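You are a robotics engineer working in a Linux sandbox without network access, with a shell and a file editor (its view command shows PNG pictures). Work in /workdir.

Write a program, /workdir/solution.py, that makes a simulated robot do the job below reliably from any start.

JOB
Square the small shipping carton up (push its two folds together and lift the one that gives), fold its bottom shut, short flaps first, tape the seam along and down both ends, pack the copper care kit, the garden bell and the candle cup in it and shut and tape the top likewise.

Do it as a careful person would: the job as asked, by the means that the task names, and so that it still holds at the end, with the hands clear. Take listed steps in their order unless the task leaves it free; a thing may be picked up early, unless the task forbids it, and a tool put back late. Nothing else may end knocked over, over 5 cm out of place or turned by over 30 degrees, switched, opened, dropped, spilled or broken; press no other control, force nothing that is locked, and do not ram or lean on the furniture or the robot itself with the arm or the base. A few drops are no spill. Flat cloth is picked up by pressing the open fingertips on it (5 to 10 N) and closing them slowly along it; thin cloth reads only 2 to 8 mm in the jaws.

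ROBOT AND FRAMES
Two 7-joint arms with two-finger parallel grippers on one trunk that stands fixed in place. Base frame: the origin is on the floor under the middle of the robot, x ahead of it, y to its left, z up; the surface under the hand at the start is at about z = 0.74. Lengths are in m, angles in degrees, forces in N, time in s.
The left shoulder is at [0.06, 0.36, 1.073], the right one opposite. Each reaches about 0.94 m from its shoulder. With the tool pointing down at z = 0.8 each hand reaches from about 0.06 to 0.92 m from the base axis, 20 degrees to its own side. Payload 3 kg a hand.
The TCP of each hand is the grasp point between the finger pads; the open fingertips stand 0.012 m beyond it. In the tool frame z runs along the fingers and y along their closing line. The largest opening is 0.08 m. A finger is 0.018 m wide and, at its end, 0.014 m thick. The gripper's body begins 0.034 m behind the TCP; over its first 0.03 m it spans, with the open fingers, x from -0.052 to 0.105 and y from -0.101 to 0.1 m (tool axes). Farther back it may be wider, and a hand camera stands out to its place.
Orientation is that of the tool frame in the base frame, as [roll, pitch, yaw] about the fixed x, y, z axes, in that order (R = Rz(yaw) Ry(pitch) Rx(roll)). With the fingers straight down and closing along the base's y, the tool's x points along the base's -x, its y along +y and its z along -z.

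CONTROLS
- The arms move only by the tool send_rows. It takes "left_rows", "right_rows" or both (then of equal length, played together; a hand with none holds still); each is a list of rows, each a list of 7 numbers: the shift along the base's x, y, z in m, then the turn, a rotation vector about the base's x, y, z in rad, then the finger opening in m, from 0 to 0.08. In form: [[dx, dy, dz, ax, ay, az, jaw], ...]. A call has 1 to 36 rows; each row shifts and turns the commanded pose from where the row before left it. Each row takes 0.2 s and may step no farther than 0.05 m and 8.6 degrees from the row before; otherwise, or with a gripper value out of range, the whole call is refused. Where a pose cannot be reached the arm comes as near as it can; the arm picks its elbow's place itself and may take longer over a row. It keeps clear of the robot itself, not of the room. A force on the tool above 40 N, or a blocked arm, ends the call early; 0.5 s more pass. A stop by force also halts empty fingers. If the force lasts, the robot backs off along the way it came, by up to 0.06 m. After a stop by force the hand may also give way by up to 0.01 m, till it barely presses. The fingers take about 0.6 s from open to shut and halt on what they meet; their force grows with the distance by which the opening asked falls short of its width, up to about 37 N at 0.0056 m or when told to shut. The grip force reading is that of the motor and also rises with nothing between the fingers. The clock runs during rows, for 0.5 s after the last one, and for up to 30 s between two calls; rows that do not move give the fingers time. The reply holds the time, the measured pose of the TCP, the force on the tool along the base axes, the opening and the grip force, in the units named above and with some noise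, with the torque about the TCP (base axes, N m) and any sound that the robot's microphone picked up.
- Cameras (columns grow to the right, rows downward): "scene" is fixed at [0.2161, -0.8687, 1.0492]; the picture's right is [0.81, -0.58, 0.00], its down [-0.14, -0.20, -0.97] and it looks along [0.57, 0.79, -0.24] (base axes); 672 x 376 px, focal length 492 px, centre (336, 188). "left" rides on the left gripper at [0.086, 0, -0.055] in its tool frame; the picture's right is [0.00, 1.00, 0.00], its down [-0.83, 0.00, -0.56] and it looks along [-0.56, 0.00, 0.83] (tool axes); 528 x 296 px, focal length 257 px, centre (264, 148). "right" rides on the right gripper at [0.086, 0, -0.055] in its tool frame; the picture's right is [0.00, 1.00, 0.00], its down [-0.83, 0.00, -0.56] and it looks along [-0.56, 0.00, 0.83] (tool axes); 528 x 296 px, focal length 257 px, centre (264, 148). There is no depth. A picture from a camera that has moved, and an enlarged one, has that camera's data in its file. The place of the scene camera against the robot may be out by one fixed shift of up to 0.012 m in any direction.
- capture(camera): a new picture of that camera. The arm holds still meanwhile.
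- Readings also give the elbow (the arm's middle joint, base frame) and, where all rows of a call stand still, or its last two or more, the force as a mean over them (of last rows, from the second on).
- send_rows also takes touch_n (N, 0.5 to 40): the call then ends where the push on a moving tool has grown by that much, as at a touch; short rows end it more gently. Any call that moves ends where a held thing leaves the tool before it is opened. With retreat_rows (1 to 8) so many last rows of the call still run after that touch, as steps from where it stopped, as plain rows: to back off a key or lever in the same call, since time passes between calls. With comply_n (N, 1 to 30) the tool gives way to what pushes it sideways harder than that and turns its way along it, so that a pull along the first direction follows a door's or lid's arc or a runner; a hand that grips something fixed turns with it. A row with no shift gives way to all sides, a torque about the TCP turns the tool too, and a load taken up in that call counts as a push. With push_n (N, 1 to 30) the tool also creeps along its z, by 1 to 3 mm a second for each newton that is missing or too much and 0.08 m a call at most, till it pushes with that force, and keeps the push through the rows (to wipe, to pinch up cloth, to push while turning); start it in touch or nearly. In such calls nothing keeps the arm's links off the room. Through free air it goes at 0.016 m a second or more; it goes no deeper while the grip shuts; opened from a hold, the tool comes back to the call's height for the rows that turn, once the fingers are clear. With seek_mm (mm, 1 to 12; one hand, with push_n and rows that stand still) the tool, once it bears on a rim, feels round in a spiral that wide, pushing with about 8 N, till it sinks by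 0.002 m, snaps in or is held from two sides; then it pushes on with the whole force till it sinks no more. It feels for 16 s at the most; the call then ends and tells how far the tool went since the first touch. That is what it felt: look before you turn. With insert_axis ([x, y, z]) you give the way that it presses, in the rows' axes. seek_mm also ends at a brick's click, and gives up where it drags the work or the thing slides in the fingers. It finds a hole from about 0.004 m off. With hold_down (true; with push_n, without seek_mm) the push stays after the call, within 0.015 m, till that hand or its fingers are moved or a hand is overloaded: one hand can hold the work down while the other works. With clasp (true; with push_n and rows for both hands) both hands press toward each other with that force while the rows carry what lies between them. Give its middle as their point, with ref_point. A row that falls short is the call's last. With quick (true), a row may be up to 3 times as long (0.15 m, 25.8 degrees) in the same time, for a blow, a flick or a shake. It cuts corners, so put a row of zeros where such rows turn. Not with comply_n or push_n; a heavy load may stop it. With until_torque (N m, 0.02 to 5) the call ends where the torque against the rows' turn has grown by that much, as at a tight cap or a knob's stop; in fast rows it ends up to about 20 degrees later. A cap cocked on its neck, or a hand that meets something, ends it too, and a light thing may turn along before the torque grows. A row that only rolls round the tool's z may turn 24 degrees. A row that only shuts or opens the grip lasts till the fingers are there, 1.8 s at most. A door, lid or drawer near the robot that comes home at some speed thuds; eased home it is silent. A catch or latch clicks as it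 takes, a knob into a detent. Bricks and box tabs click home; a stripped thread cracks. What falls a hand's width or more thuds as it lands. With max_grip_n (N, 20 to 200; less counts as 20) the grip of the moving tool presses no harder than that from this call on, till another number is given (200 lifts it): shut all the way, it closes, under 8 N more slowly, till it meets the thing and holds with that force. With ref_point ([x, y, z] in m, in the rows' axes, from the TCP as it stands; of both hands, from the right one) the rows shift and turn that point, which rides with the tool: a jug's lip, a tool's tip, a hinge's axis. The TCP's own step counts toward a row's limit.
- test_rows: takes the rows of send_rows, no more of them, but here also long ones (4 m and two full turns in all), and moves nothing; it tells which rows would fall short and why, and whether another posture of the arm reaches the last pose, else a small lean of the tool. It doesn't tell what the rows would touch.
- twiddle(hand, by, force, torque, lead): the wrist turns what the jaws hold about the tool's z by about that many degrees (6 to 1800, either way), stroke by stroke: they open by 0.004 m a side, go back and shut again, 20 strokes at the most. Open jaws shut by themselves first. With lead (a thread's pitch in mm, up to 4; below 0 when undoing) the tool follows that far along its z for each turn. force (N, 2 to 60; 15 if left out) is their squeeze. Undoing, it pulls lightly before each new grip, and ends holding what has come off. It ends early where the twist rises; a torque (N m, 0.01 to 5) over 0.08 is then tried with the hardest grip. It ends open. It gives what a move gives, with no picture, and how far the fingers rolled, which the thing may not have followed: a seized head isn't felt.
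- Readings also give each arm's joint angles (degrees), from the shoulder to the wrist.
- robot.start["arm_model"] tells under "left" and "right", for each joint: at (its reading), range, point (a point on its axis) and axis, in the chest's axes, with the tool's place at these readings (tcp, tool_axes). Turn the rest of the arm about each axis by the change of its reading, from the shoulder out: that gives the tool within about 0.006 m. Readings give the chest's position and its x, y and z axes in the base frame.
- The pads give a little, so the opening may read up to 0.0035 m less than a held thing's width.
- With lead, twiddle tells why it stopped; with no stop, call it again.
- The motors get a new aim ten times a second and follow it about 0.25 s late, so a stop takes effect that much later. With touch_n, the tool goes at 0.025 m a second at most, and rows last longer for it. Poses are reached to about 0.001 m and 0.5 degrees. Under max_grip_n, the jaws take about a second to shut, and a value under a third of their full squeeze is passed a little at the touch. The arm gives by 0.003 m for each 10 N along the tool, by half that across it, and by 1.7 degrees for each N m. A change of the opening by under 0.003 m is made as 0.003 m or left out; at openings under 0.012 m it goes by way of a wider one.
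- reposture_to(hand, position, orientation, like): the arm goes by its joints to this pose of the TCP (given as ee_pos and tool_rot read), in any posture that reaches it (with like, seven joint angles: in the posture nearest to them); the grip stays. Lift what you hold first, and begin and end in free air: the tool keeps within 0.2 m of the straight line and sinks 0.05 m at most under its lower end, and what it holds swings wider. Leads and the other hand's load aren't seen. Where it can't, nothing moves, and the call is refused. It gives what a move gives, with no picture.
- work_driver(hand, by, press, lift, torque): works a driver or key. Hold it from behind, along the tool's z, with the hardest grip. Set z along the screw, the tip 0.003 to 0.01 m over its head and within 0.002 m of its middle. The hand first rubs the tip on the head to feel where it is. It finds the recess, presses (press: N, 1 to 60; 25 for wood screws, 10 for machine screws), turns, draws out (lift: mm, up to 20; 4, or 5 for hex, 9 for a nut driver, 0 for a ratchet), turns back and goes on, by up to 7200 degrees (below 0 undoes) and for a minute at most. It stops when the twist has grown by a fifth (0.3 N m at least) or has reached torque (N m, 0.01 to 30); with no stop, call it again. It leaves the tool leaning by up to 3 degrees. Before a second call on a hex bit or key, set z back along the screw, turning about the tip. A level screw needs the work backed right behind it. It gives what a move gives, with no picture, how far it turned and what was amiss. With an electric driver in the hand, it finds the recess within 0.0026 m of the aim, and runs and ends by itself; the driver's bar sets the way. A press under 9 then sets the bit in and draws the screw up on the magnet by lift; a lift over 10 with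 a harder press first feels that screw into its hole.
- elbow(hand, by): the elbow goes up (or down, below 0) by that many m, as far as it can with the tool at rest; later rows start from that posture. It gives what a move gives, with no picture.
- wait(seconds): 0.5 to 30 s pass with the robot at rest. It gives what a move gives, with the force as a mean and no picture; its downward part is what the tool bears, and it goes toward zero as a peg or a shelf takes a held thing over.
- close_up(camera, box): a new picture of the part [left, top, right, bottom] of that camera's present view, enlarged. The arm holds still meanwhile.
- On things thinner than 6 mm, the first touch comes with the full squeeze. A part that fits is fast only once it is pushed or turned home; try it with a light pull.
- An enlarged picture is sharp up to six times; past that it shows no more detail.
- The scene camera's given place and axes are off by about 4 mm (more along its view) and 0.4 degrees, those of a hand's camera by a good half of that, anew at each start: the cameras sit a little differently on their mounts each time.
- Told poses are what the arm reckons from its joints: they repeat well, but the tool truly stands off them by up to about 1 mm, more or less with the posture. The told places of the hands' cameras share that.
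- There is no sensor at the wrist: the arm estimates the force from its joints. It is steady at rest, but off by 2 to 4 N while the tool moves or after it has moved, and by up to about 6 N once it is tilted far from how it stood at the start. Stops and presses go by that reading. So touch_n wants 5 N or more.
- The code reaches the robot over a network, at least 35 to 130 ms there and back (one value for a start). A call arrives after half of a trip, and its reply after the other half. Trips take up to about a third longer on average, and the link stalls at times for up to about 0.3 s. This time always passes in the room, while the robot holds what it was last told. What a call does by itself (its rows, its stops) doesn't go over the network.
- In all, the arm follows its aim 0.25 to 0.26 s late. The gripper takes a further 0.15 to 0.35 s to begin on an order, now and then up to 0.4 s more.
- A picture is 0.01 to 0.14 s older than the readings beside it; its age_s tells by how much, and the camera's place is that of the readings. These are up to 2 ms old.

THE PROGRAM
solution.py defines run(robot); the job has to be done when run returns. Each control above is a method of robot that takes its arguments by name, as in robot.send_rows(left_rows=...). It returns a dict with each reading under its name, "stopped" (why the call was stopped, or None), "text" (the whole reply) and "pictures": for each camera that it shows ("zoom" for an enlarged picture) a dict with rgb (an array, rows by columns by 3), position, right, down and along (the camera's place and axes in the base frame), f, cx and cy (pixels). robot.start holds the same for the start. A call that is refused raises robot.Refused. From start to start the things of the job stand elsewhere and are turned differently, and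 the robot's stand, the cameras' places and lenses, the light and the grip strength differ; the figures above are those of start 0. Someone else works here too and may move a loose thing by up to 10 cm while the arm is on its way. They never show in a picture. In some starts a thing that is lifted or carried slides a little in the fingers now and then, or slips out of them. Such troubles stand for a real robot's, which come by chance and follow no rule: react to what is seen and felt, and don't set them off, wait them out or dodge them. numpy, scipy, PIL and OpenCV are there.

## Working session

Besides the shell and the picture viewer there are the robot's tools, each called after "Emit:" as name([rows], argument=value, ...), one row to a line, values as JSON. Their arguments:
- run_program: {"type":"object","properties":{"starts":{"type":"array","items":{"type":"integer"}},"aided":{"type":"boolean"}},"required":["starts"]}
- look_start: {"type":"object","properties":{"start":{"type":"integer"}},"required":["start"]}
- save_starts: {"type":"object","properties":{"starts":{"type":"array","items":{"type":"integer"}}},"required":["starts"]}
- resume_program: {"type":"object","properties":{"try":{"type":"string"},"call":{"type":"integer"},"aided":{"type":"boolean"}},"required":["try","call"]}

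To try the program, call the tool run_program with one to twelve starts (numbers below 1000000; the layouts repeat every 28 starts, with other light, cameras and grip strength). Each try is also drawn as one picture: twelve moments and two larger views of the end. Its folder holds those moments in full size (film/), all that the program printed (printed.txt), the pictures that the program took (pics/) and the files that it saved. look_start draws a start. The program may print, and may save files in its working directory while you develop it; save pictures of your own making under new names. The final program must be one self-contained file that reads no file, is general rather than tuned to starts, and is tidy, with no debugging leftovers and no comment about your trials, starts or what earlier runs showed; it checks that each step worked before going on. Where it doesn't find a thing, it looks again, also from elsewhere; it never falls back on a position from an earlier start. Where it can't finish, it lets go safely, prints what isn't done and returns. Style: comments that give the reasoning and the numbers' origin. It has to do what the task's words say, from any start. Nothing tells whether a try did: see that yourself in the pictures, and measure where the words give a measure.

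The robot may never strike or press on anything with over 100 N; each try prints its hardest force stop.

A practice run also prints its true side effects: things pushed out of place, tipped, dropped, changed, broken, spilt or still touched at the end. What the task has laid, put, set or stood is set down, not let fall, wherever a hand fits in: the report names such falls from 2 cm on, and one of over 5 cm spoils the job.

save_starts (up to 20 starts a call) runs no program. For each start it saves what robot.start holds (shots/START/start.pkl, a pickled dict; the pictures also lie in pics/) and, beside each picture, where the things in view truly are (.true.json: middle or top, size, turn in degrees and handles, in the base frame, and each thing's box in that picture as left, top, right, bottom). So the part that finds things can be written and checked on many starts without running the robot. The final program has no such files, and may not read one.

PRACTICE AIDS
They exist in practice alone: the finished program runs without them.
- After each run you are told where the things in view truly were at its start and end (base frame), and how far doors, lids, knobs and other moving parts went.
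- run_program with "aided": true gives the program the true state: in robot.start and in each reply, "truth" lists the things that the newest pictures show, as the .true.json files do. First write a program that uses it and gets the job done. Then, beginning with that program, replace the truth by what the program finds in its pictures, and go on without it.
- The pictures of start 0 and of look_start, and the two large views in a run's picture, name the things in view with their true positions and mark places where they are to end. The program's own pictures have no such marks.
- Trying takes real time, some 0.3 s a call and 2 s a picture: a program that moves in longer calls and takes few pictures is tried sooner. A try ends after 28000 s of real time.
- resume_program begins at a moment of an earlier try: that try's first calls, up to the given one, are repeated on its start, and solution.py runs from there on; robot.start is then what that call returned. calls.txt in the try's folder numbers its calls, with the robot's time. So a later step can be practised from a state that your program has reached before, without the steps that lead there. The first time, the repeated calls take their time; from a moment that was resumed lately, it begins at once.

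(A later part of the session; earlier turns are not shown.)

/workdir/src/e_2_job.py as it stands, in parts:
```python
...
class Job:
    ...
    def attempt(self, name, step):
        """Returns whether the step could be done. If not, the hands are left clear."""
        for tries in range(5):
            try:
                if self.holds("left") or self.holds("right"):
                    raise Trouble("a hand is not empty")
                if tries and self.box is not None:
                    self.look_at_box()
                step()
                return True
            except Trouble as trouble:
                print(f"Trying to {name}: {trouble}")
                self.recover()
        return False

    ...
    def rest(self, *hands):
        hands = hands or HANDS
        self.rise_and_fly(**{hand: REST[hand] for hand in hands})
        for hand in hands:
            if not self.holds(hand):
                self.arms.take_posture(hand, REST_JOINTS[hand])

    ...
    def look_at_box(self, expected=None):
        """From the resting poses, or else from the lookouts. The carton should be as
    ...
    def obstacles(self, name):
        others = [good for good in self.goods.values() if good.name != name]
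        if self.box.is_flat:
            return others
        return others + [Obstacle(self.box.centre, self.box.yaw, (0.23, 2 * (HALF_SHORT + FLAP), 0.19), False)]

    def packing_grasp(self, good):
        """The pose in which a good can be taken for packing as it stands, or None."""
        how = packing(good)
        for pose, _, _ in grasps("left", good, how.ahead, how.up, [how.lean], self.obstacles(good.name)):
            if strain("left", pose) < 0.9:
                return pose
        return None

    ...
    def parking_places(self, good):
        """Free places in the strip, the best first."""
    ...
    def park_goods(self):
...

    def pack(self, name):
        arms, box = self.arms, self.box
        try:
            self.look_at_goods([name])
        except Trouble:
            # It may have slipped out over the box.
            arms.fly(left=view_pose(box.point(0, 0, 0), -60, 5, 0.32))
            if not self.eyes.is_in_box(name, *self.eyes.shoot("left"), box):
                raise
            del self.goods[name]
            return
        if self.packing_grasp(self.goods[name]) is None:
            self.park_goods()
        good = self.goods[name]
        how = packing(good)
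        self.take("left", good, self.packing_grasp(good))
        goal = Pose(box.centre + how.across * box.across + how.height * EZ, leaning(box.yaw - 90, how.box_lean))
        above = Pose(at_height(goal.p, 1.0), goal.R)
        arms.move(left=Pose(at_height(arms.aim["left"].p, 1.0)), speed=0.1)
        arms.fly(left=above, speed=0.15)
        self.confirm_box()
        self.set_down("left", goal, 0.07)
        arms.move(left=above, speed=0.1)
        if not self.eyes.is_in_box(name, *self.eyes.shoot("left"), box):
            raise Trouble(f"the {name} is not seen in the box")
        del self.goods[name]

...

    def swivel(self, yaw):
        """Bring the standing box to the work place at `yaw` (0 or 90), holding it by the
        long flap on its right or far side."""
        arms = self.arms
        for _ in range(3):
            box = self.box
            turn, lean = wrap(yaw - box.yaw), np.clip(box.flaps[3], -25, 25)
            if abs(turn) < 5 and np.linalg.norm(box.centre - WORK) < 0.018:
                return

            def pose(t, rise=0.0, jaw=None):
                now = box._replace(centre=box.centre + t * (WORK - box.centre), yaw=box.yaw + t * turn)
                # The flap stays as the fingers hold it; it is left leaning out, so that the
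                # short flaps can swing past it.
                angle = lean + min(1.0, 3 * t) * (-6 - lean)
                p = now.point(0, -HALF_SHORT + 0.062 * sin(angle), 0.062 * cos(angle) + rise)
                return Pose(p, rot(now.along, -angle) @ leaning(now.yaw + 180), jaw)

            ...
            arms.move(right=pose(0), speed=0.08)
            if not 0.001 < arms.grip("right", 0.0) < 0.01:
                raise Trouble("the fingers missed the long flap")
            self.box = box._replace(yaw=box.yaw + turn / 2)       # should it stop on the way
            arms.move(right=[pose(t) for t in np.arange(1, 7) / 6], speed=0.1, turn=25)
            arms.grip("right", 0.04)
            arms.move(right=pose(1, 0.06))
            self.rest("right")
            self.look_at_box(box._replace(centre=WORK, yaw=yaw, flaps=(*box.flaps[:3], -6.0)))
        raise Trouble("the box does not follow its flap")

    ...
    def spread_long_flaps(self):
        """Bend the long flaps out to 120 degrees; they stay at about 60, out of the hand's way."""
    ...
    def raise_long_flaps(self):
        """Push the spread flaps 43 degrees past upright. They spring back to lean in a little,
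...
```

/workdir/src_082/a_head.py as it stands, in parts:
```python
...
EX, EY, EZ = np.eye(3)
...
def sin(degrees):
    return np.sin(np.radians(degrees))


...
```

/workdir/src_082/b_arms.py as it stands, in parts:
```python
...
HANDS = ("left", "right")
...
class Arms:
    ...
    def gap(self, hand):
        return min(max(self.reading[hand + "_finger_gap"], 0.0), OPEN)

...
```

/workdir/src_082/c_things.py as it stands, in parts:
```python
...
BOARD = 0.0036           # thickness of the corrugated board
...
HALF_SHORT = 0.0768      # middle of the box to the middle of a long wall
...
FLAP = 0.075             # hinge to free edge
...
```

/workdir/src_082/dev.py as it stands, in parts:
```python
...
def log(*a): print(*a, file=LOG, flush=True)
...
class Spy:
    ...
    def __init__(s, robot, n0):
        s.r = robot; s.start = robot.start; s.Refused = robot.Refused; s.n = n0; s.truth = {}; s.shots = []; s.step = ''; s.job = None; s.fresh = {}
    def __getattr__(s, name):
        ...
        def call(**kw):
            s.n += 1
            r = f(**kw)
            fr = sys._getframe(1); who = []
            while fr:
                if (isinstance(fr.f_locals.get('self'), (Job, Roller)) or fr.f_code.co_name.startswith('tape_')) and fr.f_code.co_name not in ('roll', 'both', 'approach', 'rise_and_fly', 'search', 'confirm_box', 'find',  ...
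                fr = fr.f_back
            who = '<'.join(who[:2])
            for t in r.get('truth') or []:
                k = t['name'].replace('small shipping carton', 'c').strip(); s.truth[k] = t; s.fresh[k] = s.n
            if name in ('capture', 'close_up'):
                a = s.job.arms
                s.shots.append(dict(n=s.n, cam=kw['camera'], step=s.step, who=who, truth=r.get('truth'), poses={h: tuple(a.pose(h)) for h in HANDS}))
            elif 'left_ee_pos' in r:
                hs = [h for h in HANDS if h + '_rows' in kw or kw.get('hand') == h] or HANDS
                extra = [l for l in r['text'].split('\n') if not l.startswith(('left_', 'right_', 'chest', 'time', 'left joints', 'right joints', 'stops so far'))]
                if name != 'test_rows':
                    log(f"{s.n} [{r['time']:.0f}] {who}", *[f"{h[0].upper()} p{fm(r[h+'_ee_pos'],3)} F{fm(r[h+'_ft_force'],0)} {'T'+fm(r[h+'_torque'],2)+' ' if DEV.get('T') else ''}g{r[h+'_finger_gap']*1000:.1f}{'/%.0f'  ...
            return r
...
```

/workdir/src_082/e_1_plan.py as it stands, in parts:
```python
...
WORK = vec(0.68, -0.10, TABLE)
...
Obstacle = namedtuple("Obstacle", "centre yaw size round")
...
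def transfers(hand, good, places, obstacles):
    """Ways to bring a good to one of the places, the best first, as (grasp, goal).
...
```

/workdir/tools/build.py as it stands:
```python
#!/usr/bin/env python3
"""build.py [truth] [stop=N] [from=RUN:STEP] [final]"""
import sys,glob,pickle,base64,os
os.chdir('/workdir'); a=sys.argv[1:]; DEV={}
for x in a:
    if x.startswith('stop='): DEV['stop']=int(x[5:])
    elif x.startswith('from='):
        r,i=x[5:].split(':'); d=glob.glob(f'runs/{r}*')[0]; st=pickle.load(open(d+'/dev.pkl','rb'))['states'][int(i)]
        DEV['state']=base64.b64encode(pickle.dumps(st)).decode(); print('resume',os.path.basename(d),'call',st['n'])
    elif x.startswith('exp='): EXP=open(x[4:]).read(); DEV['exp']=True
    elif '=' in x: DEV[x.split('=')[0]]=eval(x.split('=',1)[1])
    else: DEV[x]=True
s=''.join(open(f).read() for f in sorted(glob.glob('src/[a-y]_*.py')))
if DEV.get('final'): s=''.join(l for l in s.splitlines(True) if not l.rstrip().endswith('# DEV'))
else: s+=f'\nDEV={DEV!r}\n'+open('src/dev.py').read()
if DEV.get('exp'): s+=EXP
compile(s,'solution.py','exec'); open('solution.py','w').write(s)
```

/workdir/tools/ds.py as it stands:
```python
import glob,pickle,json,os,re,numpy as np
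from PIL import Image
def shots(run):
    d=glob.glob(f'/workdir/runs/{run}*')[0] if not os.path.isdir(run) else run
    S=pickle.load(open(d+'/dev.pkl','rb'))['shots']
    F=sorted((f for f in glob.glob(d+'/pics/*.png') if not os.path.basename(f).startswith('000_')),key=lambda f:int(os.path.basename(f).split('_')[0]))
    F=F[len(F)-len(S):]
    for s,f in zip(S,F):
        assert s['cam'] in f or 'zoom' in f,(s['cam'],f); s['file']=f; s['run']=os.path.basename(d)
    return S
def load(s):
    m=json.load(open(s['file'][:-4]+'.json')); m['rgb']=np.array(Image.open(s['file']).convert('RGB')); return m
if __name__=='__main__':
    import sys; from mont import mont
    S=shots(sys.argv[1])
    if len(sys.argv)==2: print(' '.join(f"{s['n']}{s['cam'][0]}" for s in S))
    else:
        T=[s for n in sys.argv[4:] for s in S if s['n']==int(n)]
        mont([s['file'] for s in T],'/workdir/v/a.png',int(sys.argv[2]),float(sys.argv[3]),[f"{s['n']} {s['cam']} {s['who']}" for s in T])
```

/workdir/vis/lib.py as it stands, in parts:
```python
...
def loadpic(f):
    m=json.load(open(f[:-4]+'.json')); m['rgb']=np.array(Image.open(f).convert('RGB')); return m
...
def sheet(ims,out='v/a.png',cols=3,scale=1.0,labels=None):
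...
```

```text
truly, parts that move: small shipping carton back bottom flap turns from 90 (shut) to 0 (open) degrees: 0 at the start, -3.9 to 90.4 on the way, 90 at the end; small shipping carton right bottom flap turns from 90 (shut) to 0 (open) degrees: -0 at the start, -0 to 156.9 on the way, 90 at the end; small shipping carton back wall turns from 90 (shut) to 0 (open) degrees: 178 at the start, 50.3 to 178 on the way, 92.5 at the end; small shipping carton front bottom flap turns from 90 (shut) to 0 (open) degrees: 0 at the start, 0 to 90.5 on the way, 90 at the end; small shipping carton left bottom flap turns from 90 (shut) to 0 (open) degrees: 0 at the start, 0 to 162.5 on the way, 93 at the end; small shipping carton back top flap turns from 90 (shut) to 0 (open) degrees: 0 at the start, -120.3 to 90.4 on the way, 90.2 at the end; small shipping carton left wall turns from 90 (shut) to 0 (open) degrees: 2 at the start, 2 to 129.7 on the way, 87.5 at the end; small shipping carton front top flap turns from 90 (shut) to 0 (open) degrees: 0 at the start, -120.4 to 90.4 on the way, 90.4 at the end
The goods are packed and the carton is taped at both ends.

start 133: the program ran to its end; ended at 555 s after 305 calls; force stops 0; side effects: none; picture: runs/086_start133/film.png
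truly, at the start (base frame, m): small shipping carton middle [0.694, -0.042, 0.742], turned -77.0 degrees; copper care kit middle [0.769, 0.205, 0.756], turned -148.0 degrees; small shipping carton inside top [0.646, -0.054, 0.818], turned -77.0 degrees; garden bell middle [0.892, 0.261, 0.765], turned 164.0 degrees; candle cup middle [0.641, 0.161, 0.759], turned 141.0 degrees; small shipping carton back bottom flap middle [0.637, -0.21, 0.751], turned to 0.0 degrees (shut 90.0, open 0.0); small shipping carton back wall middle [0.728, -0.188, 0.751], turned to 178.0 degrees (shut 90.0, open 0.0); small shipping carton front bottom flap middle [0.603, -0.064, 0.742], turned to 0.0 degrees (shut 90.0, open 0.0); small shipping carton back top flap middle [0.82, -0.166, 0.751], turned to 0.0 degrees (shut 90.0, open 0.0); small shipping carton left bottom flap middle [0.598, -0.029, 0.748], turned to 0.0 degrees (shut 90.0, open 0.0); small shipping carton left wall middle [0.686, -0.008, 0.748], turned to 2.0 degrees (shut 90.0, open 0.0); small shipping carton front top flap middle [0.785, -0.021, 0.742], turned to 0.0 degrees (shut 90.0, open 0.0); small shipping carton left top flap middle [0.773, 0.013, 0.748], turned to 0.0 degrees (shut 90.0, open 0.0); red tape gun middle [0.706, -0.489, 0.769], turned 18.0 degrees; carton leaflet middle [1.001, -0.107, 0.873], turned -79.0 degrees
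truly, at the end (base frame, m): small shipping carton middle [0.67, -0.023, 0.797], turned 0.0 degrees; copper care kit middle [0.68, 0.076, 0.756], turned 22.0 degrees; small shipping carton inside top [0.67, -0.1, 0.748], turned 0.0 degrees; garden bell middle [0.78, 0.339, 0.765], turned 87.0 degrees; candle cup middle [0.69, 0.276, 0.759], turned 141.0 degrees; small shipping carton left top flap middle [0.562, -0.1, 0.887], turned to -0.1 degrees (shut 90.0, open 0.0); small shipping carton front top flap middle [0.67, 0.01, 0.872], turned to -60.5 degrees (shut 90.0, open 0.0); small shipping carton back top flap middle [0.677, -0.21, 0.872], turned to -60.7 degrees (shut 90.0, open 0.0); small shipping carton right top flap middle [0.785, -0.099, 0.887], turned to 0.1 degrees (shut 90.0, open 0.0); small shipping carton back wall middle [0.677, -0.176, 0.797], turned to 92.6 degrees (shut 90.0, open 0.0); small shipping carton left wall middle [0.562, -0.1, 0.797], turned to 87.4 degrees (shut 90.0, open 0.0)
truly, parts that move: small shipping carton back bottom flap turns from 90 (shut) to 0 (open) degrees: 0 at the start, -4.6 to 90.4 on the way, 90 at the end; small shipping carton back wall turns from 90 (shut) to 0 (open) degrees: 178 at the start, 50.4 to 178 on the way, 92.6 at the end; small shipping carton front bottom flap turns from 90 (shut) to 0 (open) degrees: 0 at the start, 0 to 90.5 on the way, 90.4 at the end; small shipping carton back top flap turns from 90 (shut) to 0 (open) degrees: 0 at the start, -120.1 to 1.5 on the way, -60.7 at the end; small shipping carton left bottom flap turns from 90 (shut) to 0 (open) degrees: 0 at the start, 0 to 161.9 on the way, 93.6 at the end; small shipping carton left wall turns from 90 (shut) to 0 (open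) degrees: 2 at the start, 2 to 129.6 on the way, 87.4 at the end; small shipping carton front top flap turns from 90 (shut) to 0 (open) degrees: 0 at the start, -119.2 to 2 on the way, -60.5 at the end; small shipping carton left top flap turns from 90 (shut) to 0 (open) degrees: 0 at the start, -0.1 to 0 on the way, -0.1 at the end
Trying to pack the care kit: stopped in row 16 (left hand): the held thing left the tool; the commanded pose is now the measured one
Trying to pack the care kit: stopped in row 5 (left hand): the held thing left the tool; the commanded pose is now the measured one
Trying to pack the care kit: stopped in row 5 (left hand): the held thing left the tool; the commanded pose is now the measured one
Trying to pack the care kit: there is no way to move the goods aside
Trying to pack the care kit: there is no way to move the goods aside
Not done: pack the care kit, pack the bell, pack the cup, raise the top's long flaps, fold the top's short flaps, fold the top's long flaps, tape the top, put the tape gun back.

start 134: the program ran to its end; ended at 751 s after 437 calls; force stops 0; side effects: none; picture: runs/086_start134/film.png
truly, at the start (base frame, m): small shipping carton middle [0.72, -0.118, 0.742], turned -84.0 degrees; copper care kit middle [0.812, 0.212, 0.756], turned -77.0 degrees; small shipping carton inside top [0.671, -0.123, 0.818], turned -84.0 degrees; garden bell middle [0.645, 0.044, 0.765], turned -82.0 degrees; candle cup middle [0.613, 0.189, 0.759], turned -146.0 degrees; small shipping carton back bottom flap middle [0.643, -0.277, 0.751], turned to 0.0 degrees (shut 90.0, open 0.0); small shipping carton right bottom flap middle [0.65, -0.311, 0.744], turned to -0.0 degrees (shut 90.0, open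 0.0); small shipping carton front bottom flap middle [0.627, -0.128, 0.742], turned to 0.0 degrees (shut 90.0, open 0.0); small shipping carton left bottom flap middle [0.627, -0.093, 0.748], turned to 0.0 degrees (shut 90.0, open 0.0); small shipping carton back wall middle [0.736, -0.267, 0.751], turned to 178.0 degrees (shut 90.0, open 0.0); red tape gun middle [0.7, -0.458, 0.769], turned 11.0 degrees; small shipping carton left wall middle [0.717, -0.083, 0.748], turned to 2.0 degrees (shut 90.0, open 0.0); small shipping carton back top flap middle [0.829, -0.257, 0.751], turned to 0.0 degrees (shut 90.0, open 0.0)
truly, at the end (base frame, m): small shipping carton middle [0.677, -0.024, 0.797], turned 1.0 degrees; small shipping carton front top flap middle [0.678, -0.062, 0.853], turned to 90.4 degrees (shut 90.0, open 0.0); small shipping carton left top flap middle [0.608, -0.101, 0.846], turned to 94.1 degrees (shut 90.0, open 0.0); small shipping carton back top flap middle [0.685, -0.139, 0.853], turned to 90.2 degrees (shut 90.0, open 0.0); small shipping carton left wall middle [0.57, -0.103, 0.797], turned to 87.4 degrees (shut 90.0, open 0.0); small shipping carton back wall middle [0.686, -0.178, 0.797], turned to 92.6 degrees (shut 90.0, open 0.0)
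truly, parts that move: small shipping carton back bottom flap turns from 90 (shut) to 0 (open) degrees: 0 at the start, -3.5 to 90.4 on the way, 90 at the end; small shipping carton right bottom flap turns from 90 (shut) to 0 (open) degrees: -0 at the start, -0 to 159.3 on the way, 90.8 at the end; small shipping carton front bottom flap turns from 90 (shut) to 0 (open) degrees: 0 at the start, 0 to 90.4 on the way, 90 at the end; small shipping carton left bottom flap turns from 90 (shut) to 0 (open) degrees: 0 at the start, 0 to 159 on the way, 91 at the end; small shipping carton back wall turns from 90 (shut) to 0 (open) degrees: 178 at the start, 49.5 to 178 on the way, 92.6 at the end; small shipping carton left wall turns from 90 (shut) to 0 (open) degrees: 2 at the start, 2 to 130.5 on the way, 87.4 at the end; small shipping carton back top flap turns from 90 (shut) to 0 (open) degrees: 0 at the start, -121.1 to 90.5 on the way, 90.2 at the end; small shipping carton left top flap turns from 90 (shut) to 0 (open) degrees: 0 at the start, -0.1 to 158.7 on the way, 94.1 at the end
Trying to move the goods aside: stopped in row 4 (left hand): the held thing left the tool; the commanded pose is now the measured one
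The goods are packed and the carton is taped at both ends.

start 137: the program ran to its end; ended at 770 s after 442 calls; force stops 0; side effects: none; picture: runs/086_start137/film.png
truly, at the start (base frame, m): copper care kit middle [0.639, 0.102, 0.756], turned 114.0 degrees; small shipping carton inside top [0.708, -0.151, 0.818], turned -132.0 degrees; garden bell middle [0.794, 0.042, 0.765], turned -24.0 degrees; candle cup middle [0.778, 0.179, 0.759], turned 85.0 degrees; small shipping carton back wall middle [0.643, -0.295, 0.751], turned to 178.0 degrees (shut 90.0, open 0.0); small shipping carton back bottom flap middle [0.574, -0.231, 0.751], turned to 0.0 degrees (shut 90.0, open 0.0); small shipping carton right bottom flap middle [0.553, -0.26, 0.744], turned to -0.0 degrees (shut 90.0, open 0.0); small shipping carton back top flap middle [0.713, -0.358, 0.751], turned to 0.0 degrees (shut 90.0, open 0.0); small shipping carton front bottom flap middle [0.675, -0.121, 0.742], turned to 0.0 degrees (shut 90.0, open 0.0); small shipping carton left wall middle [0.768, -0.158, 0.748], turned to 2.0 degrees (shut 90.0, open 0.0); small shipping carton left bottom flap middle [0.702, -0.097, 0.748], turned to 0.0 degrees (shut 90.0, open 0.0); small shipping carton front top flap middle [0.814, -0.247, 0.742], turned to 0.0 degrees (shut 90.0, open 0.0); small shipping carton left top flap middle [0.835, -0.219, 0.748], turned to 0.0 degrees (shut 90.0, open 0.0); red tape gun middle [0.817, -0.563, 0.769], turned -7.0 degrees
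truly, at the end (base frame, m): small shipping carton middle [0.68, -0.024, 0.797], turned 0.0 degrees; small shipping carton front top flap middle [0.68, -0.062, 0.853], turned to 90.4 degrees (shut 90.0, open 0.0); small shipping carton left top flap middle [0.609, -0.099, 0.846], turned to 94.0 degrees (shut 90.0, open 0.0); small shipping carton back top flap middle [0.687, -0.139, 0.853], turned to 90.2 degrees (shut 90.0, open 0.0); small shipping carton left wall middle [0.571, -0.101, 0.797], turned to 87.4 degrees (shut 90.0, open 0.0); small shipping carton back wall middle [0.687, -0.177, 0.797], turned to 92.6 degrees (shut 90.0, open 0.0)
truly, parts that move: small shipping carton back wall turns from 90 (shut) to 0 (open) degrees: 178 at the start, 49.9 to 178 on the way, 92.6 at the end; small shipping carton back bottom flap turns from 90 (shut) to 0 (open) degrees: 0 at the start, -5.2 to 90.4 on the way, 90 at the end; small shipping carton right bottom flap turns from 90 (shut) to 0 (open) degrees: -0 at the start, -0 to 158.2 on the way, 90.5 at the end; small shipping carton back top flap turns from 90 (shut) to 0 (open) degrees: 0 at the start, -119.6 to 90.4 on the way, 90.2 at the end; small shipping carton front bottom flap turns from 90 (shut) to 0 (open) degrees: 0 at the start, 0 to 90.5 on the way, 90 at the end; small shipping carton left wall turns from 90 (shut) to 0 (open) degrees: 2 at the start, 2 to 130.1 on the way, 87.4 at the end; small shipping carton left bottom flap turns from 90 (shut) to 0 (open) degrees: 0 at the start, 0 to 161 on the way, 92.1 at the end; small shipping carton front top flap turns from 90 (shut) to 0 (open) degrees: 0 at the start, -120 to 90.4 on the way, 90.4 at the end
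Trying to square the carton up: the flat carton does not slide into place
The goods are packed and the carton is taped at both ends.

start 138: the program ran to its end; ended at 774 s after 437 calls; force stops 0; side effects: none; picture: runs/086_start138/film.png
truly, at the start (base frame, m): small shipping carton middle [0.722, -0.269, 0.742], turned -90.0 degrees; copper care kit middle [0.605, 0.007, 0.756], turned 9.0 degrees; small shipping carton inside top [0.672, -0.269, 0.818], turned -90.0 degrees; garden bell middle [0.713, 0.052, 0.765], turned 152.0 degrees; candle cup middle [0.714, -0.079, 0.759], turned 115.0 degrees; small shipping carton back bottom flap middle [0.627, -0.418, 0.751], turned to 0.0 degrees (shut 90.0, open 0.0); small shipping carton right bottom flap middle [0.631, -0.453, 0.744], turned to -0.0 degrees (shut 90.0, open 0.0); small shipping carton front bottom flap middle [0.628, -0.268, 0.742], turned to 0.0 degrees (shut 90.0, open 0.0); small shipping carton left bottom flap middle [0.632, -0.233, 0.748], turned to 0.0 degrees (shut 90.0, open 0.0); small shipping carton back wall middle [0.721, -0.419, 0.751], turned to 178.0 degrees (shut 90.0, open 0.0); small shipping carton right wall middle [0.721, -0.454, 0.744], turned to 2.0 degrees (shut 90.0, open 0.0)
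truly, at the end (base frame, m): small shipping carton middle [0.679, -0.024, 0.797], turned 1.0 degrees; small shipping carton front top flap middle [0.679, -0.062, 0.853], turned to 90.4 degrees (shut 90.0, open 0.0); small shipping carton left top flap middle [0.609, -0.1, 0.846], turned to 94.5 degrees (shut 90.0, open 0.0); small shipping carton back top flap middle [0.687, -0.139, 0.853], turned to 90.2 degrees (shut 90.0, open 0.0); small shipping carton left wall middle [0.571, -0.102, 0.797], turned to 87.5 degrees (shut 90.0, open 0.0); small shipping carton back wall middle [0.687, -0.177, 0.797], turned to 92.5 degrees (shut 90.0, open 0.0)
truly, parts that move: small shipping carton back bottom flap turns from 90 (shut) to 0 (open) degrees: 0 at the start, -4.4 to 90.4 on the way, 90 at the end; small shipping carton right bottom flap turns from 90 (shut) to 0 (open) degrees: -0 at the start, -0 to 158.2 on the way, 90.5 at the end; small shipping carton front bottom flap turns from 90 (shut) to 0 (open) degrees: 0 at the start, 0 to 90.5 on the way, 90 at the end; small shipping carton left bottom flap turns from 90 (shut) to 0 (open) degrees: 0 at the start, 0 to 161.4 on the way, 92.4 at the end; small shipping carton back wall turns from 90 (shut) to 0 (open) degrees: 178 at the start, 50.2 to 178 on the way, 92.5 at the end; small shipping carton right wall turns from 90 (shut) to 0 (open) degrees: 2 at the start, 2 to 129.8 on the way, 87.5 at the end; small shipping carton left wall turns from 90 (shut) to 0 (open) degrees: 2 at the start, 2 to 129.8 on the way, 87.5 at the end; small shipping carton left top flap turns from 90 (shut) to 0 (open) degrees: 0 at the start, -0.1 to 159.2 on the way, 94.5 at the end
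Trying to move the goods aside: stopped in row 9 (left hand): the held thing left the tool; the commanded pose is now the measured one
Trying to pack the cup: the cup is not between the fingers
The goods are packed and the carton is taped at both ends.

start 139: the program ran to its end; ended at 768 s after 414 calls; force stops 0; side effects: none; picture: runs/086_start139/film.png
truly, at the start (base frame, m): small shipping carton middle [0.667, -0.135, 0.742], turned -74.0 degrees; copper care kit middle [0.673, 0.143, 0.756], turned -35.0 degrees; small shipping carton inside top [0.619, -0.149, 0.818], turned -74.0 degrees; garden bell middle [0.818, 0.067, 0.765], turned 56.0 degrees; candle cup middle [0.895, 0.205, 0.759], turned -89.0 degrees; small shipping carton back bottom flap middle [0.617, -0.305, 0.751], turned to 0.0 degrees (shut 90.0, open 0.0); small shipping carton right bottom flap middle [0.631, -0.338, 0.744], turned to -0.0 degrees (shut 90.0, open 0.0); small shipping carton front bottom flap middle [0.577, -0.161, 0.742], turned to 0.0 degrees (shut 90.0, open 0.0); small shipping carton left bottom flap middle [0.571, -0.126, 0.748], turned to 0.0 degrees (shut 90.0, open 0.0); small shipping carton back wall middle [0.708, -0.28, 0.751], turned to 178.0 degrees (shut 90.0, open 0.0); small shipping carton right wall middle [0.717, -0.314, 0.744], turned to 2.0 degrees (shut 90.0, open 0.0); small shipping carton left wall middle [0.657, -0.101, 0.748], turned to 2.0 degrees (shut 90.0, open 0.0); small shipping carton back top flap middle [0.798, -0.254, 0.751], turned to 0.0 degrees (shut 90.0, open 0.0); small shipping carton front top flap middle [0.757, -0.11, 0.742], turned to 0.0 degrees (shut 90.0, open 0.0); small shipping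 carton left top flap middle [0.744, -0.077, 0.748], turned to 0.0 degrees (shut 90.0, open 0.0); red tape gun middle [0.782, -0.502, 0.769], turned 10.0 degrees
truly, at the end (base frame, m): small shipping carton middle [0.677, -0.023, 0.797], turned 1.0 degrees; small shipping carton front top flap middle [0.678, -0.061, 0.853], turned to 90.4 degrees (shut 90.0, open 0.0); small shipping carton left top flap middle [0.608, -0.1, 0.845], turned to 95.7 degrees (shut 90.0, open 0.0); small shipping carton back top flap middle [0.686, -0.138, 0.853], turned to 90.2 degrees (shut 90.0, open 0.0); small shipping carton left wall middle [0.57, -0.102, 0.797], turned to 87.4 degrees (shut 90.0, open 0.0); small shipping carton back wall middle [0.687, -0.177, 0.797], turned to 92.6 degrees (shut 90.0, open 0.0)
truly, parts that move: small shipping carton back bottom flap turns from 90 (shut) to 0 (open) degrees: 0 at the start, -4.7 to 90.4 on the way, 90 at the end; small shipping carton right bottom flap turns from 90 (shut) to 0 (open) degrees: -0 at the start, -0 to 157.2 on the way, 90.5 at the end; small shipping carton front bottom flap turns from 90 (shut) to 0 (open) degrees: 0 at the start, 0 to 90.5 on the way, 90 at the end; small shipping carton left bottom flap turns from 90 (shut) to 0 (open) degrees: 0 at the start, 0 to 164.4 on the way, 94.2 at the end; small shipping carton back wall turns from 90 (shut) to 0 (open) degrees: 178 at the start, 49.7 to 178 on the way, 92.6 at the end; small shipping carton right wall turns from 90 (shut) to 0 (open) degrees: 2 at the start, 2 to 130.3 on the way, 87.4 at the end; small shipping carton left wall turns from 90 (shut) to 0 (open) degrees: 2 at the start, 2 to 130.3 on the way, 87.4 at the end; small shipping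 carton back top flap turns from 90 (shut) to 0 (open) degrees: 0 at the start, -119.2 to 90.4 on the way, 90.2 at the end
The goods are packed and the carton is taped at both ends.
```

View /workdir/runs/086_start133/film.png

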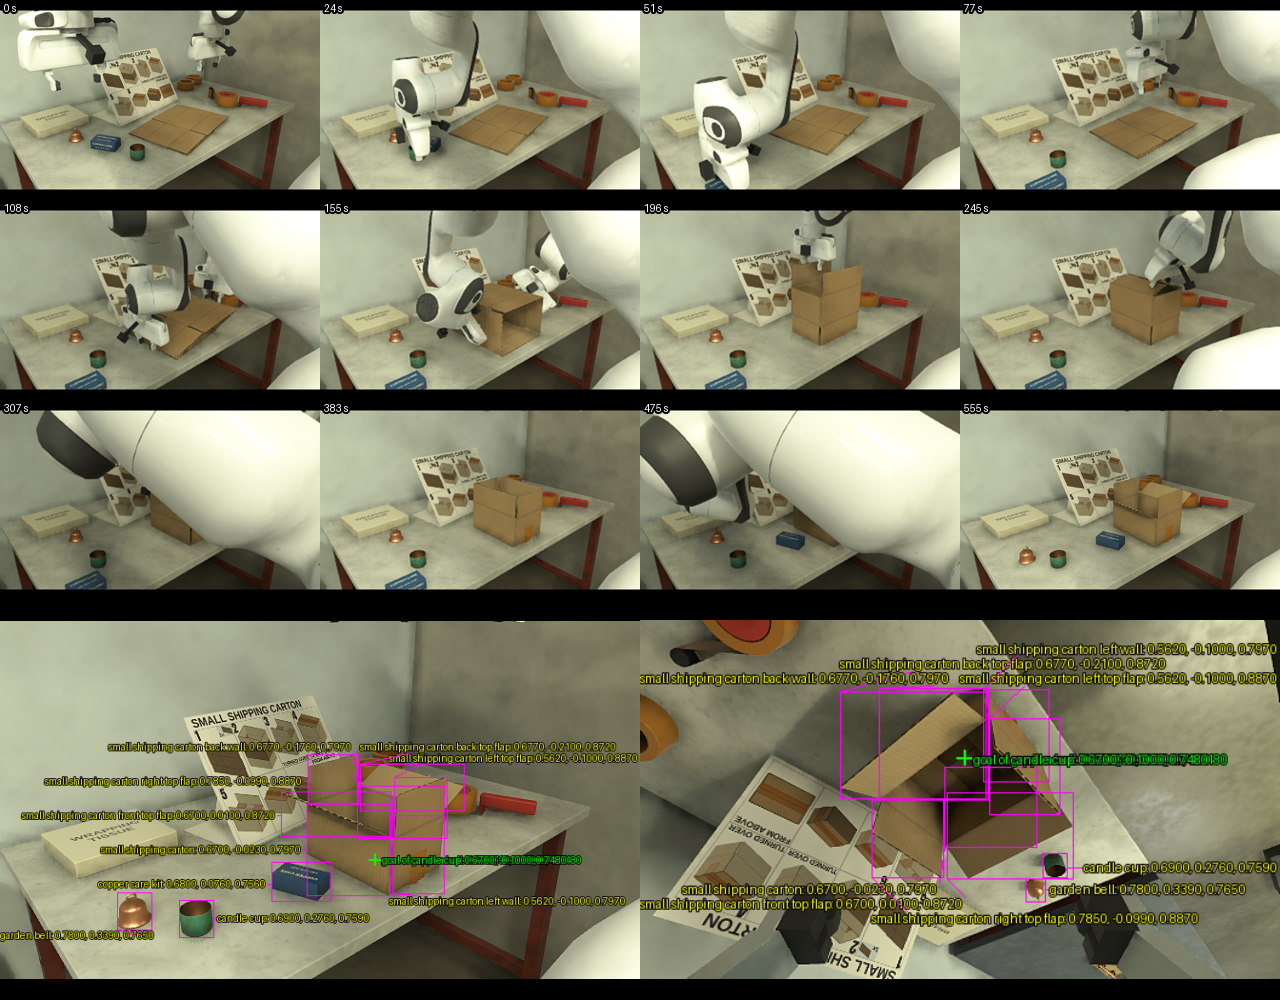

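```bash
cd /workdir; cp -r src src_086; ls runs/086_start133 ; ls runs/086_start133/pics | grep png | tail -32 | tr '\n' ' '; tail -75 runs/086_start133/calls.txt | cut -c1-170
```

```text
calls.txt
film
film.png
pics
printed.txt
solution.py
241_left.png 242_right.png 244_left.png 245_right.png 250_left.png 251_right.png 253_left.png 256_left.png 259_left.png 269_left.png 270_right.png 272_left.png 274_left.png 277_left.png 280_left.png 290_left.png 291_right.png 293_left.png 295_left.png 299_left.png 302_left.png 311_left.png 312_right.png 315_left.png 317_left.png 320_left.png 323_left.png 333_left.png 338_left.png 339_right.png 341_left.png 343_left.png 231 427.0 s capture
232 427.1 s capture
233 430.2 s send_rows
234 430.3 s capture
235 432.0 s send_rows
236 432.1 s capture
237 432.7 s test_rows
238 439.7 s send_rows
239 439.9 s capture
240 441.1 s send_rows
241 443.8 s send_rows
242 443.9 s capture
243 445.8 s send_rows
244 447.6 s send_rows
245 448.6 s send_rows
246 450.2 s send_rows
247 453.6 s send_rows
248 458.8 s send_rows
249 460.5 s reposture_to
250 461.9 s send_rows
251 462.0 s capture
252 462.2 s capture
253 465.3 s send_rows
254 465.4 s capture
255 466.9 s send_rows
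256 467.1 s capture
257 467.6 s test_rows
258 474.7 s send_rows
259 474.9 s capture
260 476.1 s send_rows
261 478.8 s send_rows
262 478.9 s capture
263 480.7 s send_rows
264 482.4 s send_rows
265 483.5 s send_rows
266 485.3 s send_rows
267 488.5 s send_rows
268 493.8 s send_rows
269 495.5 s reposture_to
270 496.9 s send_rows
271 497.0 s capture
272 497.2 s capture
273 500.2 s send_rows
274 500.4 s capture
275 502.0 s send_rows
276 502.1 s capture
277 503.0 s test_rows
278 510.0 s send_rows
279 510.1 s capture
280 511.4 s send_rows
281 514.0 s send_rows
282 514.2 s capture
283 516.2 s send_rows
284 517.9 s send_rows
285 525.7 s send_rows
286 526.7 s send_rows
287 528.1 s send_rows
288 529.8 s send_rows
289 531.4 s send_rows
290 536.2 s send_rows
291 536.3 s capture
292 537.8 s send_rows
293 538.8 s send_rows
294 541.7 s send_rows
295 543.1 s send_rows
296 543.2 s capture
297 543.4 s capture
298 546.4 s send_rows
299 546.5 s capture
300 548.2 s send_rows
301 548.4 s capture
302 549.8 s send_rows
303 550.8 s send_rows
304 553.6 s send_rows
305 555.1 s send_rows
```

```bash
cd /workdir; cat > tools/sh.py <<'E'
import sys,glob
exec(open('/workdir/vis/lib.py').read())
d=glob.glob(f'runs/{sys.argv[1]}*')[0]; ns=sys.argv[4:]
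fs=[glob.glob(f'{d}/pics/{int(n):03d}_*.png')[0] for n in ns]
sheet([loadpic(f)['rgb'] for f in fs],cols=int(sys.argv[2]),scale=float(sys.argv[3]),labels=ns)
E
ls runs/086_start133/pics | grep png | tail -42 | head -11| tr '\n' ' '; sed -n 215,231p runs/086_start133/calls.txt | tr '\n' ';'; python3 tools/sh.py 086_start133 4 0.72 236 239 250 253 259 272 277 280 293 299 302 315 320 323 333 343
```

```text
214_left.png 215_right.png 218_left.png 221_right.png 223_left.png 224_right.png 226_left.png 227_right.png 239_left.png 240_right.png 241_left.png 215 397.5 s capture;216 400.6 s send_rows;217 400.7 s capture;218 404.4 s send_rows;219 404.5 s capture;220 405.9 s send_rows;221 408.6 s send_rows;222 408.7 s capture;223 410.8 s send_rows;224 413.9 s send_rows;225 417.5 s send_rows;226 418.5 s send_rows;227 420.3 s send_rows;228 421.8 s send_rows;229 425.4 s send_rows;230 426.9 s send_rows;231 427.0 s capture;Traceback (most recent call last):
  File "/workdir/tools/sh.py", line 4, in <module>
    fs=[glob.glob(f'{d}/pics/{int(n):03d}_*.png')[0] for n in ns]
        ~~~~~~~~~~~~~~~~~~~~~~~~~~~~~~~~~~~~~~~~~^^^
IndexError: list index out of range
```

View /workdir/v/a.png

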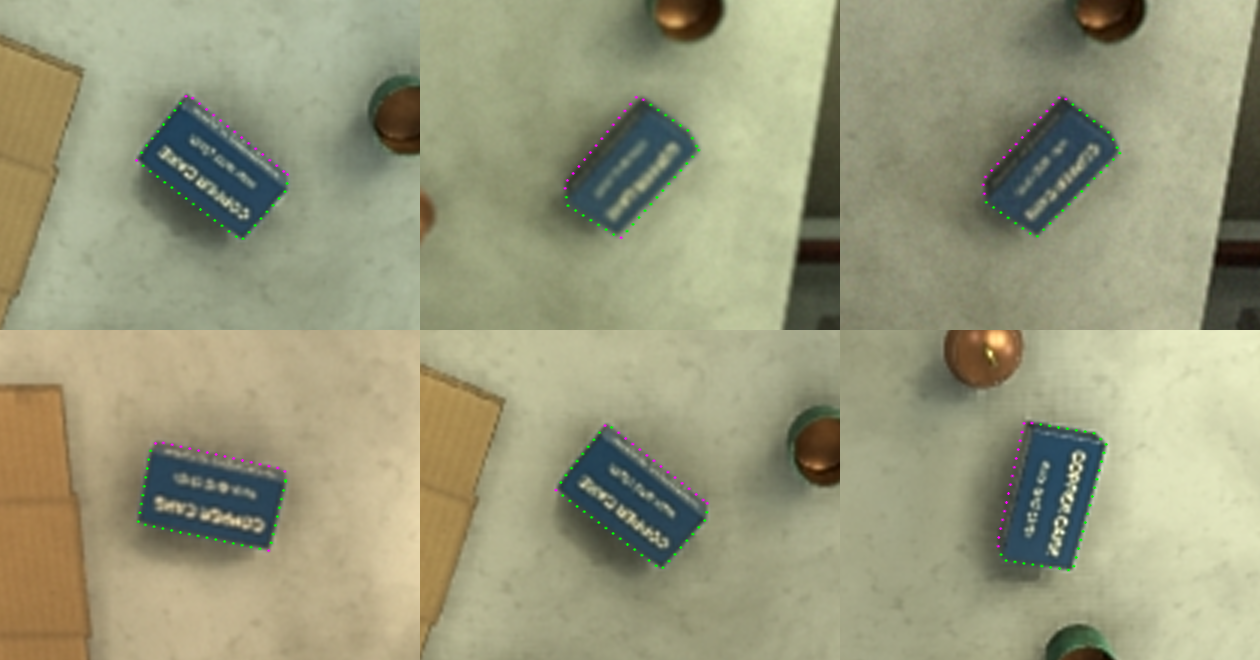

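```bash
cd /workdir; ls runs/086_start133/pics | grep png | tail -48 | head -8| tr '\n' ' '; python3 tools/sh.py 086_start133 4 0.72 218 223 226 241 253 256 259 272 277 280 293 299 302 320 323 343
```

```text
179_right.png 184_right.png 193_right.png 198_right.png 203_right.png 211_right.png 214_left.png 215_right.png 
```

View /workdir/v/a.png

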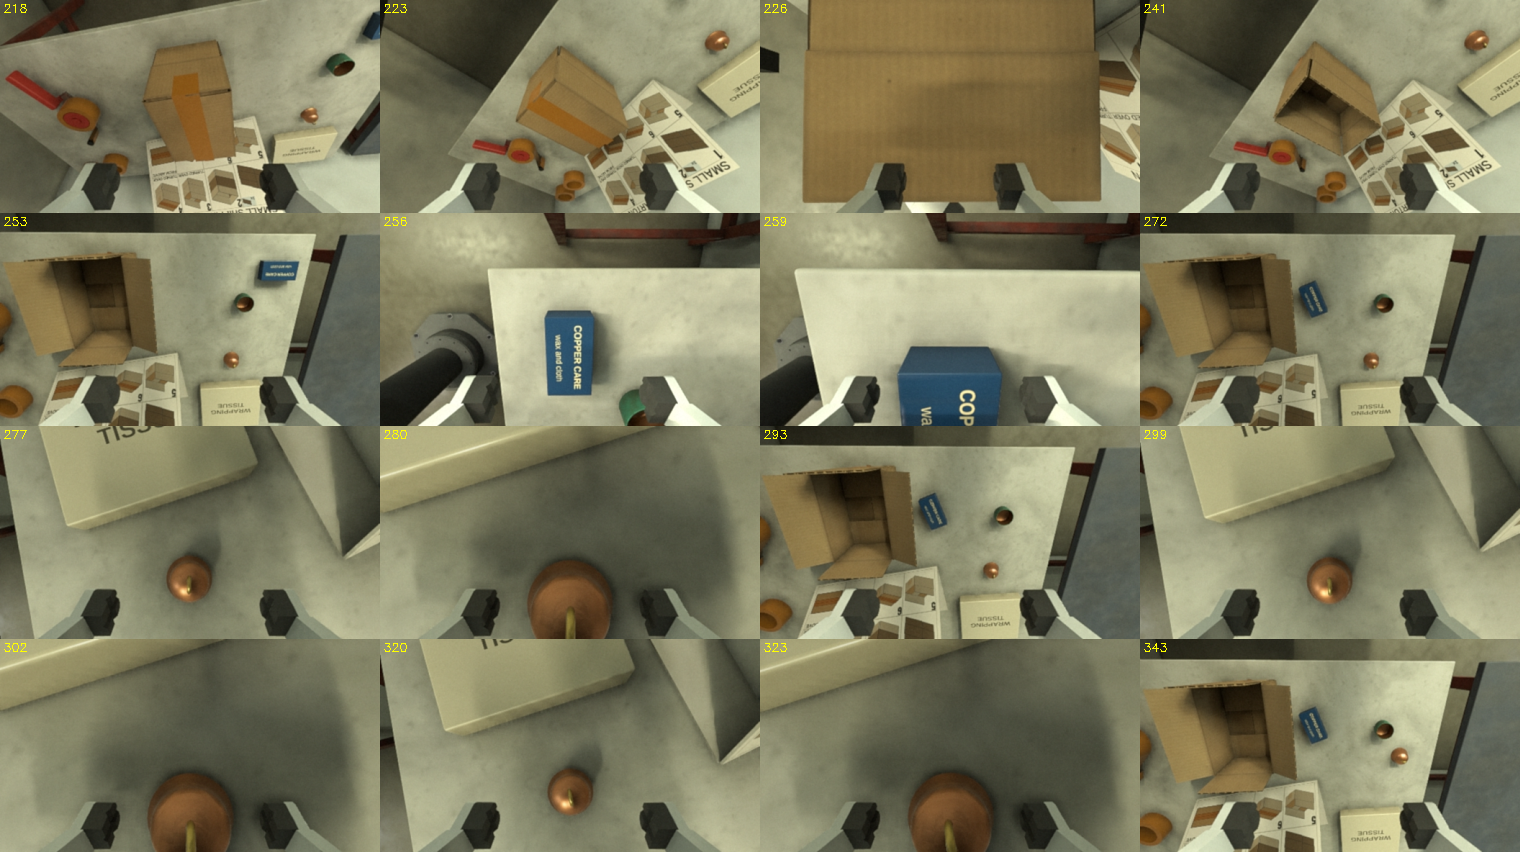

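```bash
cd /workdir; python3 - <<'E'
p='src/e_2_job.py'; s=open(p).read()
def rep(a,b):
    global s
    assert s.count(a)==1,a
    s=s.replace(a,b)
rep("for tries in range(5):","for tries in range(8):")
rep('''        if self.packing_grasp(self.goods[name]) is None:
            self.park_goods()
        good = self.goods[name]
''','''        if self.packing_grasp(self.goods[name]) is None:
            self.make_room(self.goods[name])
        if max(self.box.flaps[2:]) > -45:
            self.swivel(0)
            self.spread_long_flaps()
        box, good = self.box, self.goods[name]
''')
rep('''    def pack(self, name):
        arms, box = self.arms, self.box
''','''    def make_room(self, good):
        """Park the goods anew. From one that has come to lie close to it, the box is first
        drawn away by 0.12 m, which lets the hand's bar in between."""
        if not any(transfers("left", good, self.parking_places(good), self.obstacles(good.name))):
            self.raise_long_flaps()
            self.swivel(0, WORK - 0.12 * EY)
        self.park_goods()
        self.rest()

    def pack(self, name):
        arms, box = self.arms, self.box
''')
rep('''    def swivel(self, yaw):
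        """Bring the standing box to the work place at `yaw` (0 or 90), holding it by the
        long flap on its right or far side."""''','''    def swivel(self, yaw, place=WORK):
        """Bring the standing box to a place at `yaw` (0 or 90), holding it by the long flap
        on its right or far side."""''')
rep("if abs(turn) < 5 and np.linalg.norm(box.centre - WORK) < 0.018:","if abs(turn) < 5 and np.linalg.norm(box.centre - place) < 0.018:")
rep("t * (WORK - box.centre), yaw=box.yaw + t * turn)","t * (place - box.centre), yaw=box.yaw + t * turn)")
rep("self.look_at_box(box._replace(centre=WORK, yaw=yaw, flaps=","self.look_at_box(box._replace(centre=place, yaw=yaw, flaps=")
rep('''        return others + [Obstacle(self.box.centre, self.box.yaw, (0.23, 2 * (HALF_SHORT + FLAP), 0.19), False)]''',
'''        width = 2 * (HALF_SHORT + BOARD + FLAP * sin(np.clip(-min(self.box.flaps[2:]), 0, 90)))
        return others + [Obstacle(self.box.centre, self.box.yaw, (0.23, width, 0.19), False)]''')
open(p,'w').write(s)

p='src/dev.py'; s=open(p).read()
rep('''            s.n += 1
            r = f(**kw)
''','''            s.n += 1
            cut = False
            if name == 'send_rows' and DEV.get('drop') and s.job:
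                for h in HANDS:
                    held = s.job.held.get(h)
                    if not held: s.carried[h] = 0
                    elif h + '_rows' in kw and DEV['drop'].get(held[0]) and any(q in s.step for q in DEV.get('dropin', ('pack', 'tape', 'gun'))):
                        rows = kw[h + '_rows']; k = DEV['drop'][held[0]][0] - s.carried[h]; s.carried[h] += len(rows)
                        if k < len(rows):
                            log('!! inject', held[0], DEV['drop'][held[0]].pop(0)); cut = True
                            k = min(max(k, 0), 32)
                            kw = {h + '_rows': rows[:k] + [(rows[k + j][:6] if k + j < len(rows) else [0] * 6) + [s.job.arms.gap(h) + 0.008] for j in range(3)]}
            r = f(**kw)
            if cut:
                s.n += 1; r = dict(s.r.send_rows(**{list(kw)[0]: [[0] * 7] * 4})); r['stopped'] = 'injected drop'
''')
rep("s.job = None; s.fresh = {}","s.job = None; s.fresh = {}; s.carried = {}")
open(p,'w').write(s)
E
python3 tools/build.py T from=085_start58:9 stop=12 "drop={'kit':[26,12,18],'bell':[12,20,26],'cup':[12,20,26]}"; tools/lg.sh 085_start58 "== 9" | sed -n 1,16p | cut -c1-150
```

```text
resume 085_start58 call 215
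== 9 pack the care kit (call 215)
216 [395] look_at_goods:1267<pack:1402 L p(.609 .120 1.196) F(0 1 1) T(0.01 -0.09 0.03) g79.6/0 
   > find_good kit (.5998 .2177) -90  met 0.98 err (-0.2 0.7) -0.1 tilt 0
218 [399] take:1318<pack:1414 L p(.600 .245 .871) F(0 0 0) T(0.00 0.03 -0.03) g79.6/0 
   > find_good kit (.5994 .2183) -90  met 1.00 err (-0.6 1.3) 0.1 tilt 0
220 [400] take:1324<pack:1414 L p(.600 .247 .821) F(0 -0 -1) T(-0.01 0.04 0.11) g79.6/0 
221 [403] take:1325<pack:1414 L p(.599 .247 .770) F(0 1 -0) T(-0.15 -0.12 -0.12) g79.6/0 
223 [405] take:1329<pack:1414 L p(.599 .247 .770) F(0 1 -0) T(-0.17 -0.14 -0.10) g49.7/42 
224 [408] pack:1417 L p(.599 .247 1.000) F(0 1 -1) T(-0.11 0.01 -0.12) g49.7/42 
225 [414] pack:1418 L p(.676 -.128 1.000) F(-1 1 -2) T(-0.13 -0.23 -0.01) g49.7/42 
   > has_moved False
228 [417] set_down:1336<pack:1420 L p(.676 -.128 .818) F(-1 1 -1) T(0.13 -0.35 0.15) g49.7/42 
229 [419] set_down:1337<pack:1420 L p(.676 -.128 .793) F(-0 0 -2) T(0.04 -0.37 0.07) g49.7/41 
230 [420] set_down:1338<pack:1420 L p(.676 -.128 .793) F(-1 1 -1) T(0.04 -0.54 0.02) g69.5/0 
231 [423] pack:1421 L p(.676 -.128 1.000) F(-1 -0 -2) T(-0.11 -0.25 -0.07) g69.5/0 
   > is_in_box True
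```

Emit:
resume_program(try="085_start58", call=215, aided=true)

```text
start 58: the program ran to its end; ended at 560 s after 134 calls; force stops 0; side effects: none; picture: runs/087_start58/film.png
truly, at the start (base frame, m): copper care kit middle [0.685, 0.122, 0.756], turned 26.0 degrees; small shipping carton inside top [0.69, -0.175, 0.818], turned -90.0 degrees; garden bell middle [0.784, 0.125, 0.765], turned -76.0 degrees; candle cup middle [0.805, 0.207, 0.759], turned 146.0 degrees; small shipping carton back bottom flap middle [0.646, -0.325, 0.751], turned to 0.0 degrees (shut 90.0, open 0.0); small shipping carton right bottom flap middle [0.65, -0.36, 0.744], turned to -0.0 degrees (shut 90.0, open 0.0); small shipping carton front bottom flap middle [0.646, -0.175, 0.742], turned to 0.0 degrees (shut 90.0, open 0.0); small shipping carton left bottom flap middle [0.65, -0.14, 0.748], turned to 0.0 degrees (shut 90.0, open 0.0); small shipping carton back wall middle [0.74, -0.325, 0.751], turned to 178.0 degrees (shut 90.0, open 0.0); small shipping carton right wall middle [0.74, -0.36, 0.744], turned to 2.0 degrees (shut 90.0, open 0.0); small shipping carton left wall middle [0.74, -0.14, 0.748], turned to 2.0 degrees (shut 90.0, open 0.0); narrow gold wing middle [0.71, 0.815, 0.774], turned -90.0 degrees
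truly, at the end (base frame, m): small shipping carton middle [0.671, -0.023, 0.797], turned 0.0 degrees; copper care kit middle [0.697, -0.145, 0.762], turned 176.0 degrees; small shipping carton inside top [0.672, -0.1, 0.748], turned 0.0 degrees; garden bell middle [0.692, 0.257, 0.765], turned -75.0 degrees; candle cup middle [0.805, 0.207, 0.759], turned 146.0 degrees; small shipping carton left top flap middle [0.563, -0.101, 0.887], turned to -0.1 degrees (shut 90.0, open 0.0); small shipping carton front top flap middle [0.671, 0.01, 0.872], turned to -59.7 degrees (shut 90.0, open 0.0); small shipping carton back top flap middle [0.679, -0.21, 0.872], turned to -60.6 degrees (shut 90.0, open 0.0); small shipping carton right top flap middle [0.787, -0.1, 0.887], turned to 0.1 degrees (shut 90.0, open 0.0); small shipping carton back wall middle [0.678, -0.177, 0.797], turned to 92.6 degrees (shut 90.0, open 0.0); small shipping carton left wall middle [0.563, -0.101, 0.797], turned to 87.4 degrees (shut 90.0, open 0.0)
truly, parts that move: small shipping carton back bottom flap turns from 90 (shut) to 0 (open) degrees: 0 at the start, -5.2 to 90.4 on the way, 90 at the end; small shipping carton right bottom flap turns from 90 (shut) to 0 (open) degrees: -0 at the start, -0 to 159.1 on the way, 90 at the end; small shipping carton front bottom flap turns from 90 (shut) to 0 (open) degrees: 0 at the start, 0 to 90.4 on the way, 90.3 at the end; small shipping carton left bottom flap turns from 90 (shut) to 0 (open) degrees: 0 at the start, 0 to 158.6 on the way, 91.7 at the end; small shipping carton back wall turns from 90 (shut) to 0 (open) degrees: 178 at the start, 49.9 to 178 on the way, 92.6 at the end; small shipping carton right wall turns from 90 (shut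) to 0 (open) degrees: 2 at the start, 2 to 130.1 on the way, 87.4 at the end; small shipping carton left wall turns from 90 (shut) to 0 (open) degrees: 2 at the start, 2 to 130.1 on the way, 87.4 at the end; small shipping carton left top flap turns from 90 (shut) to 0 (open) degrees: 0 at the start, -0.1 to 0 on the way, -0.1 at the end
Trying to pack the care kit: injected drop
Trying to pack the care kit: a pose was out of reach
Getting clear: a pose was out of reach
Getting clear: a pose was out of reach
Trying to pack the care kit: a pose was out of reach
Getting clear: a pose was out of reach
Getting clear: a pose was out of reach
Trying to pack the care kit: a pose was out of reach
Getting clear: a pose was out of reach
Getting clear: a pose was out of reach
Trying to pack the care kit: a pose was out of reach
Getting clear: a pose was out of reach
Getting clear: a pose was out of reach
Trying to pack the care kit: a pose was out of reach
Getting clear: a pose was out of reach
Getting clear: a pose was out of reach
Trying to pack the care kit: a pose was out of reach
Getting clear: a pose was out of reach
Getting clear: a pose was out of reach
Trying to pack the care kit: a pose was out of reach
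Getting clear: a pose was out of reach
Getting clear: a pose was out of reach
FAILED 9 pack the care kit call 349 RuntimeError('gave up')
```

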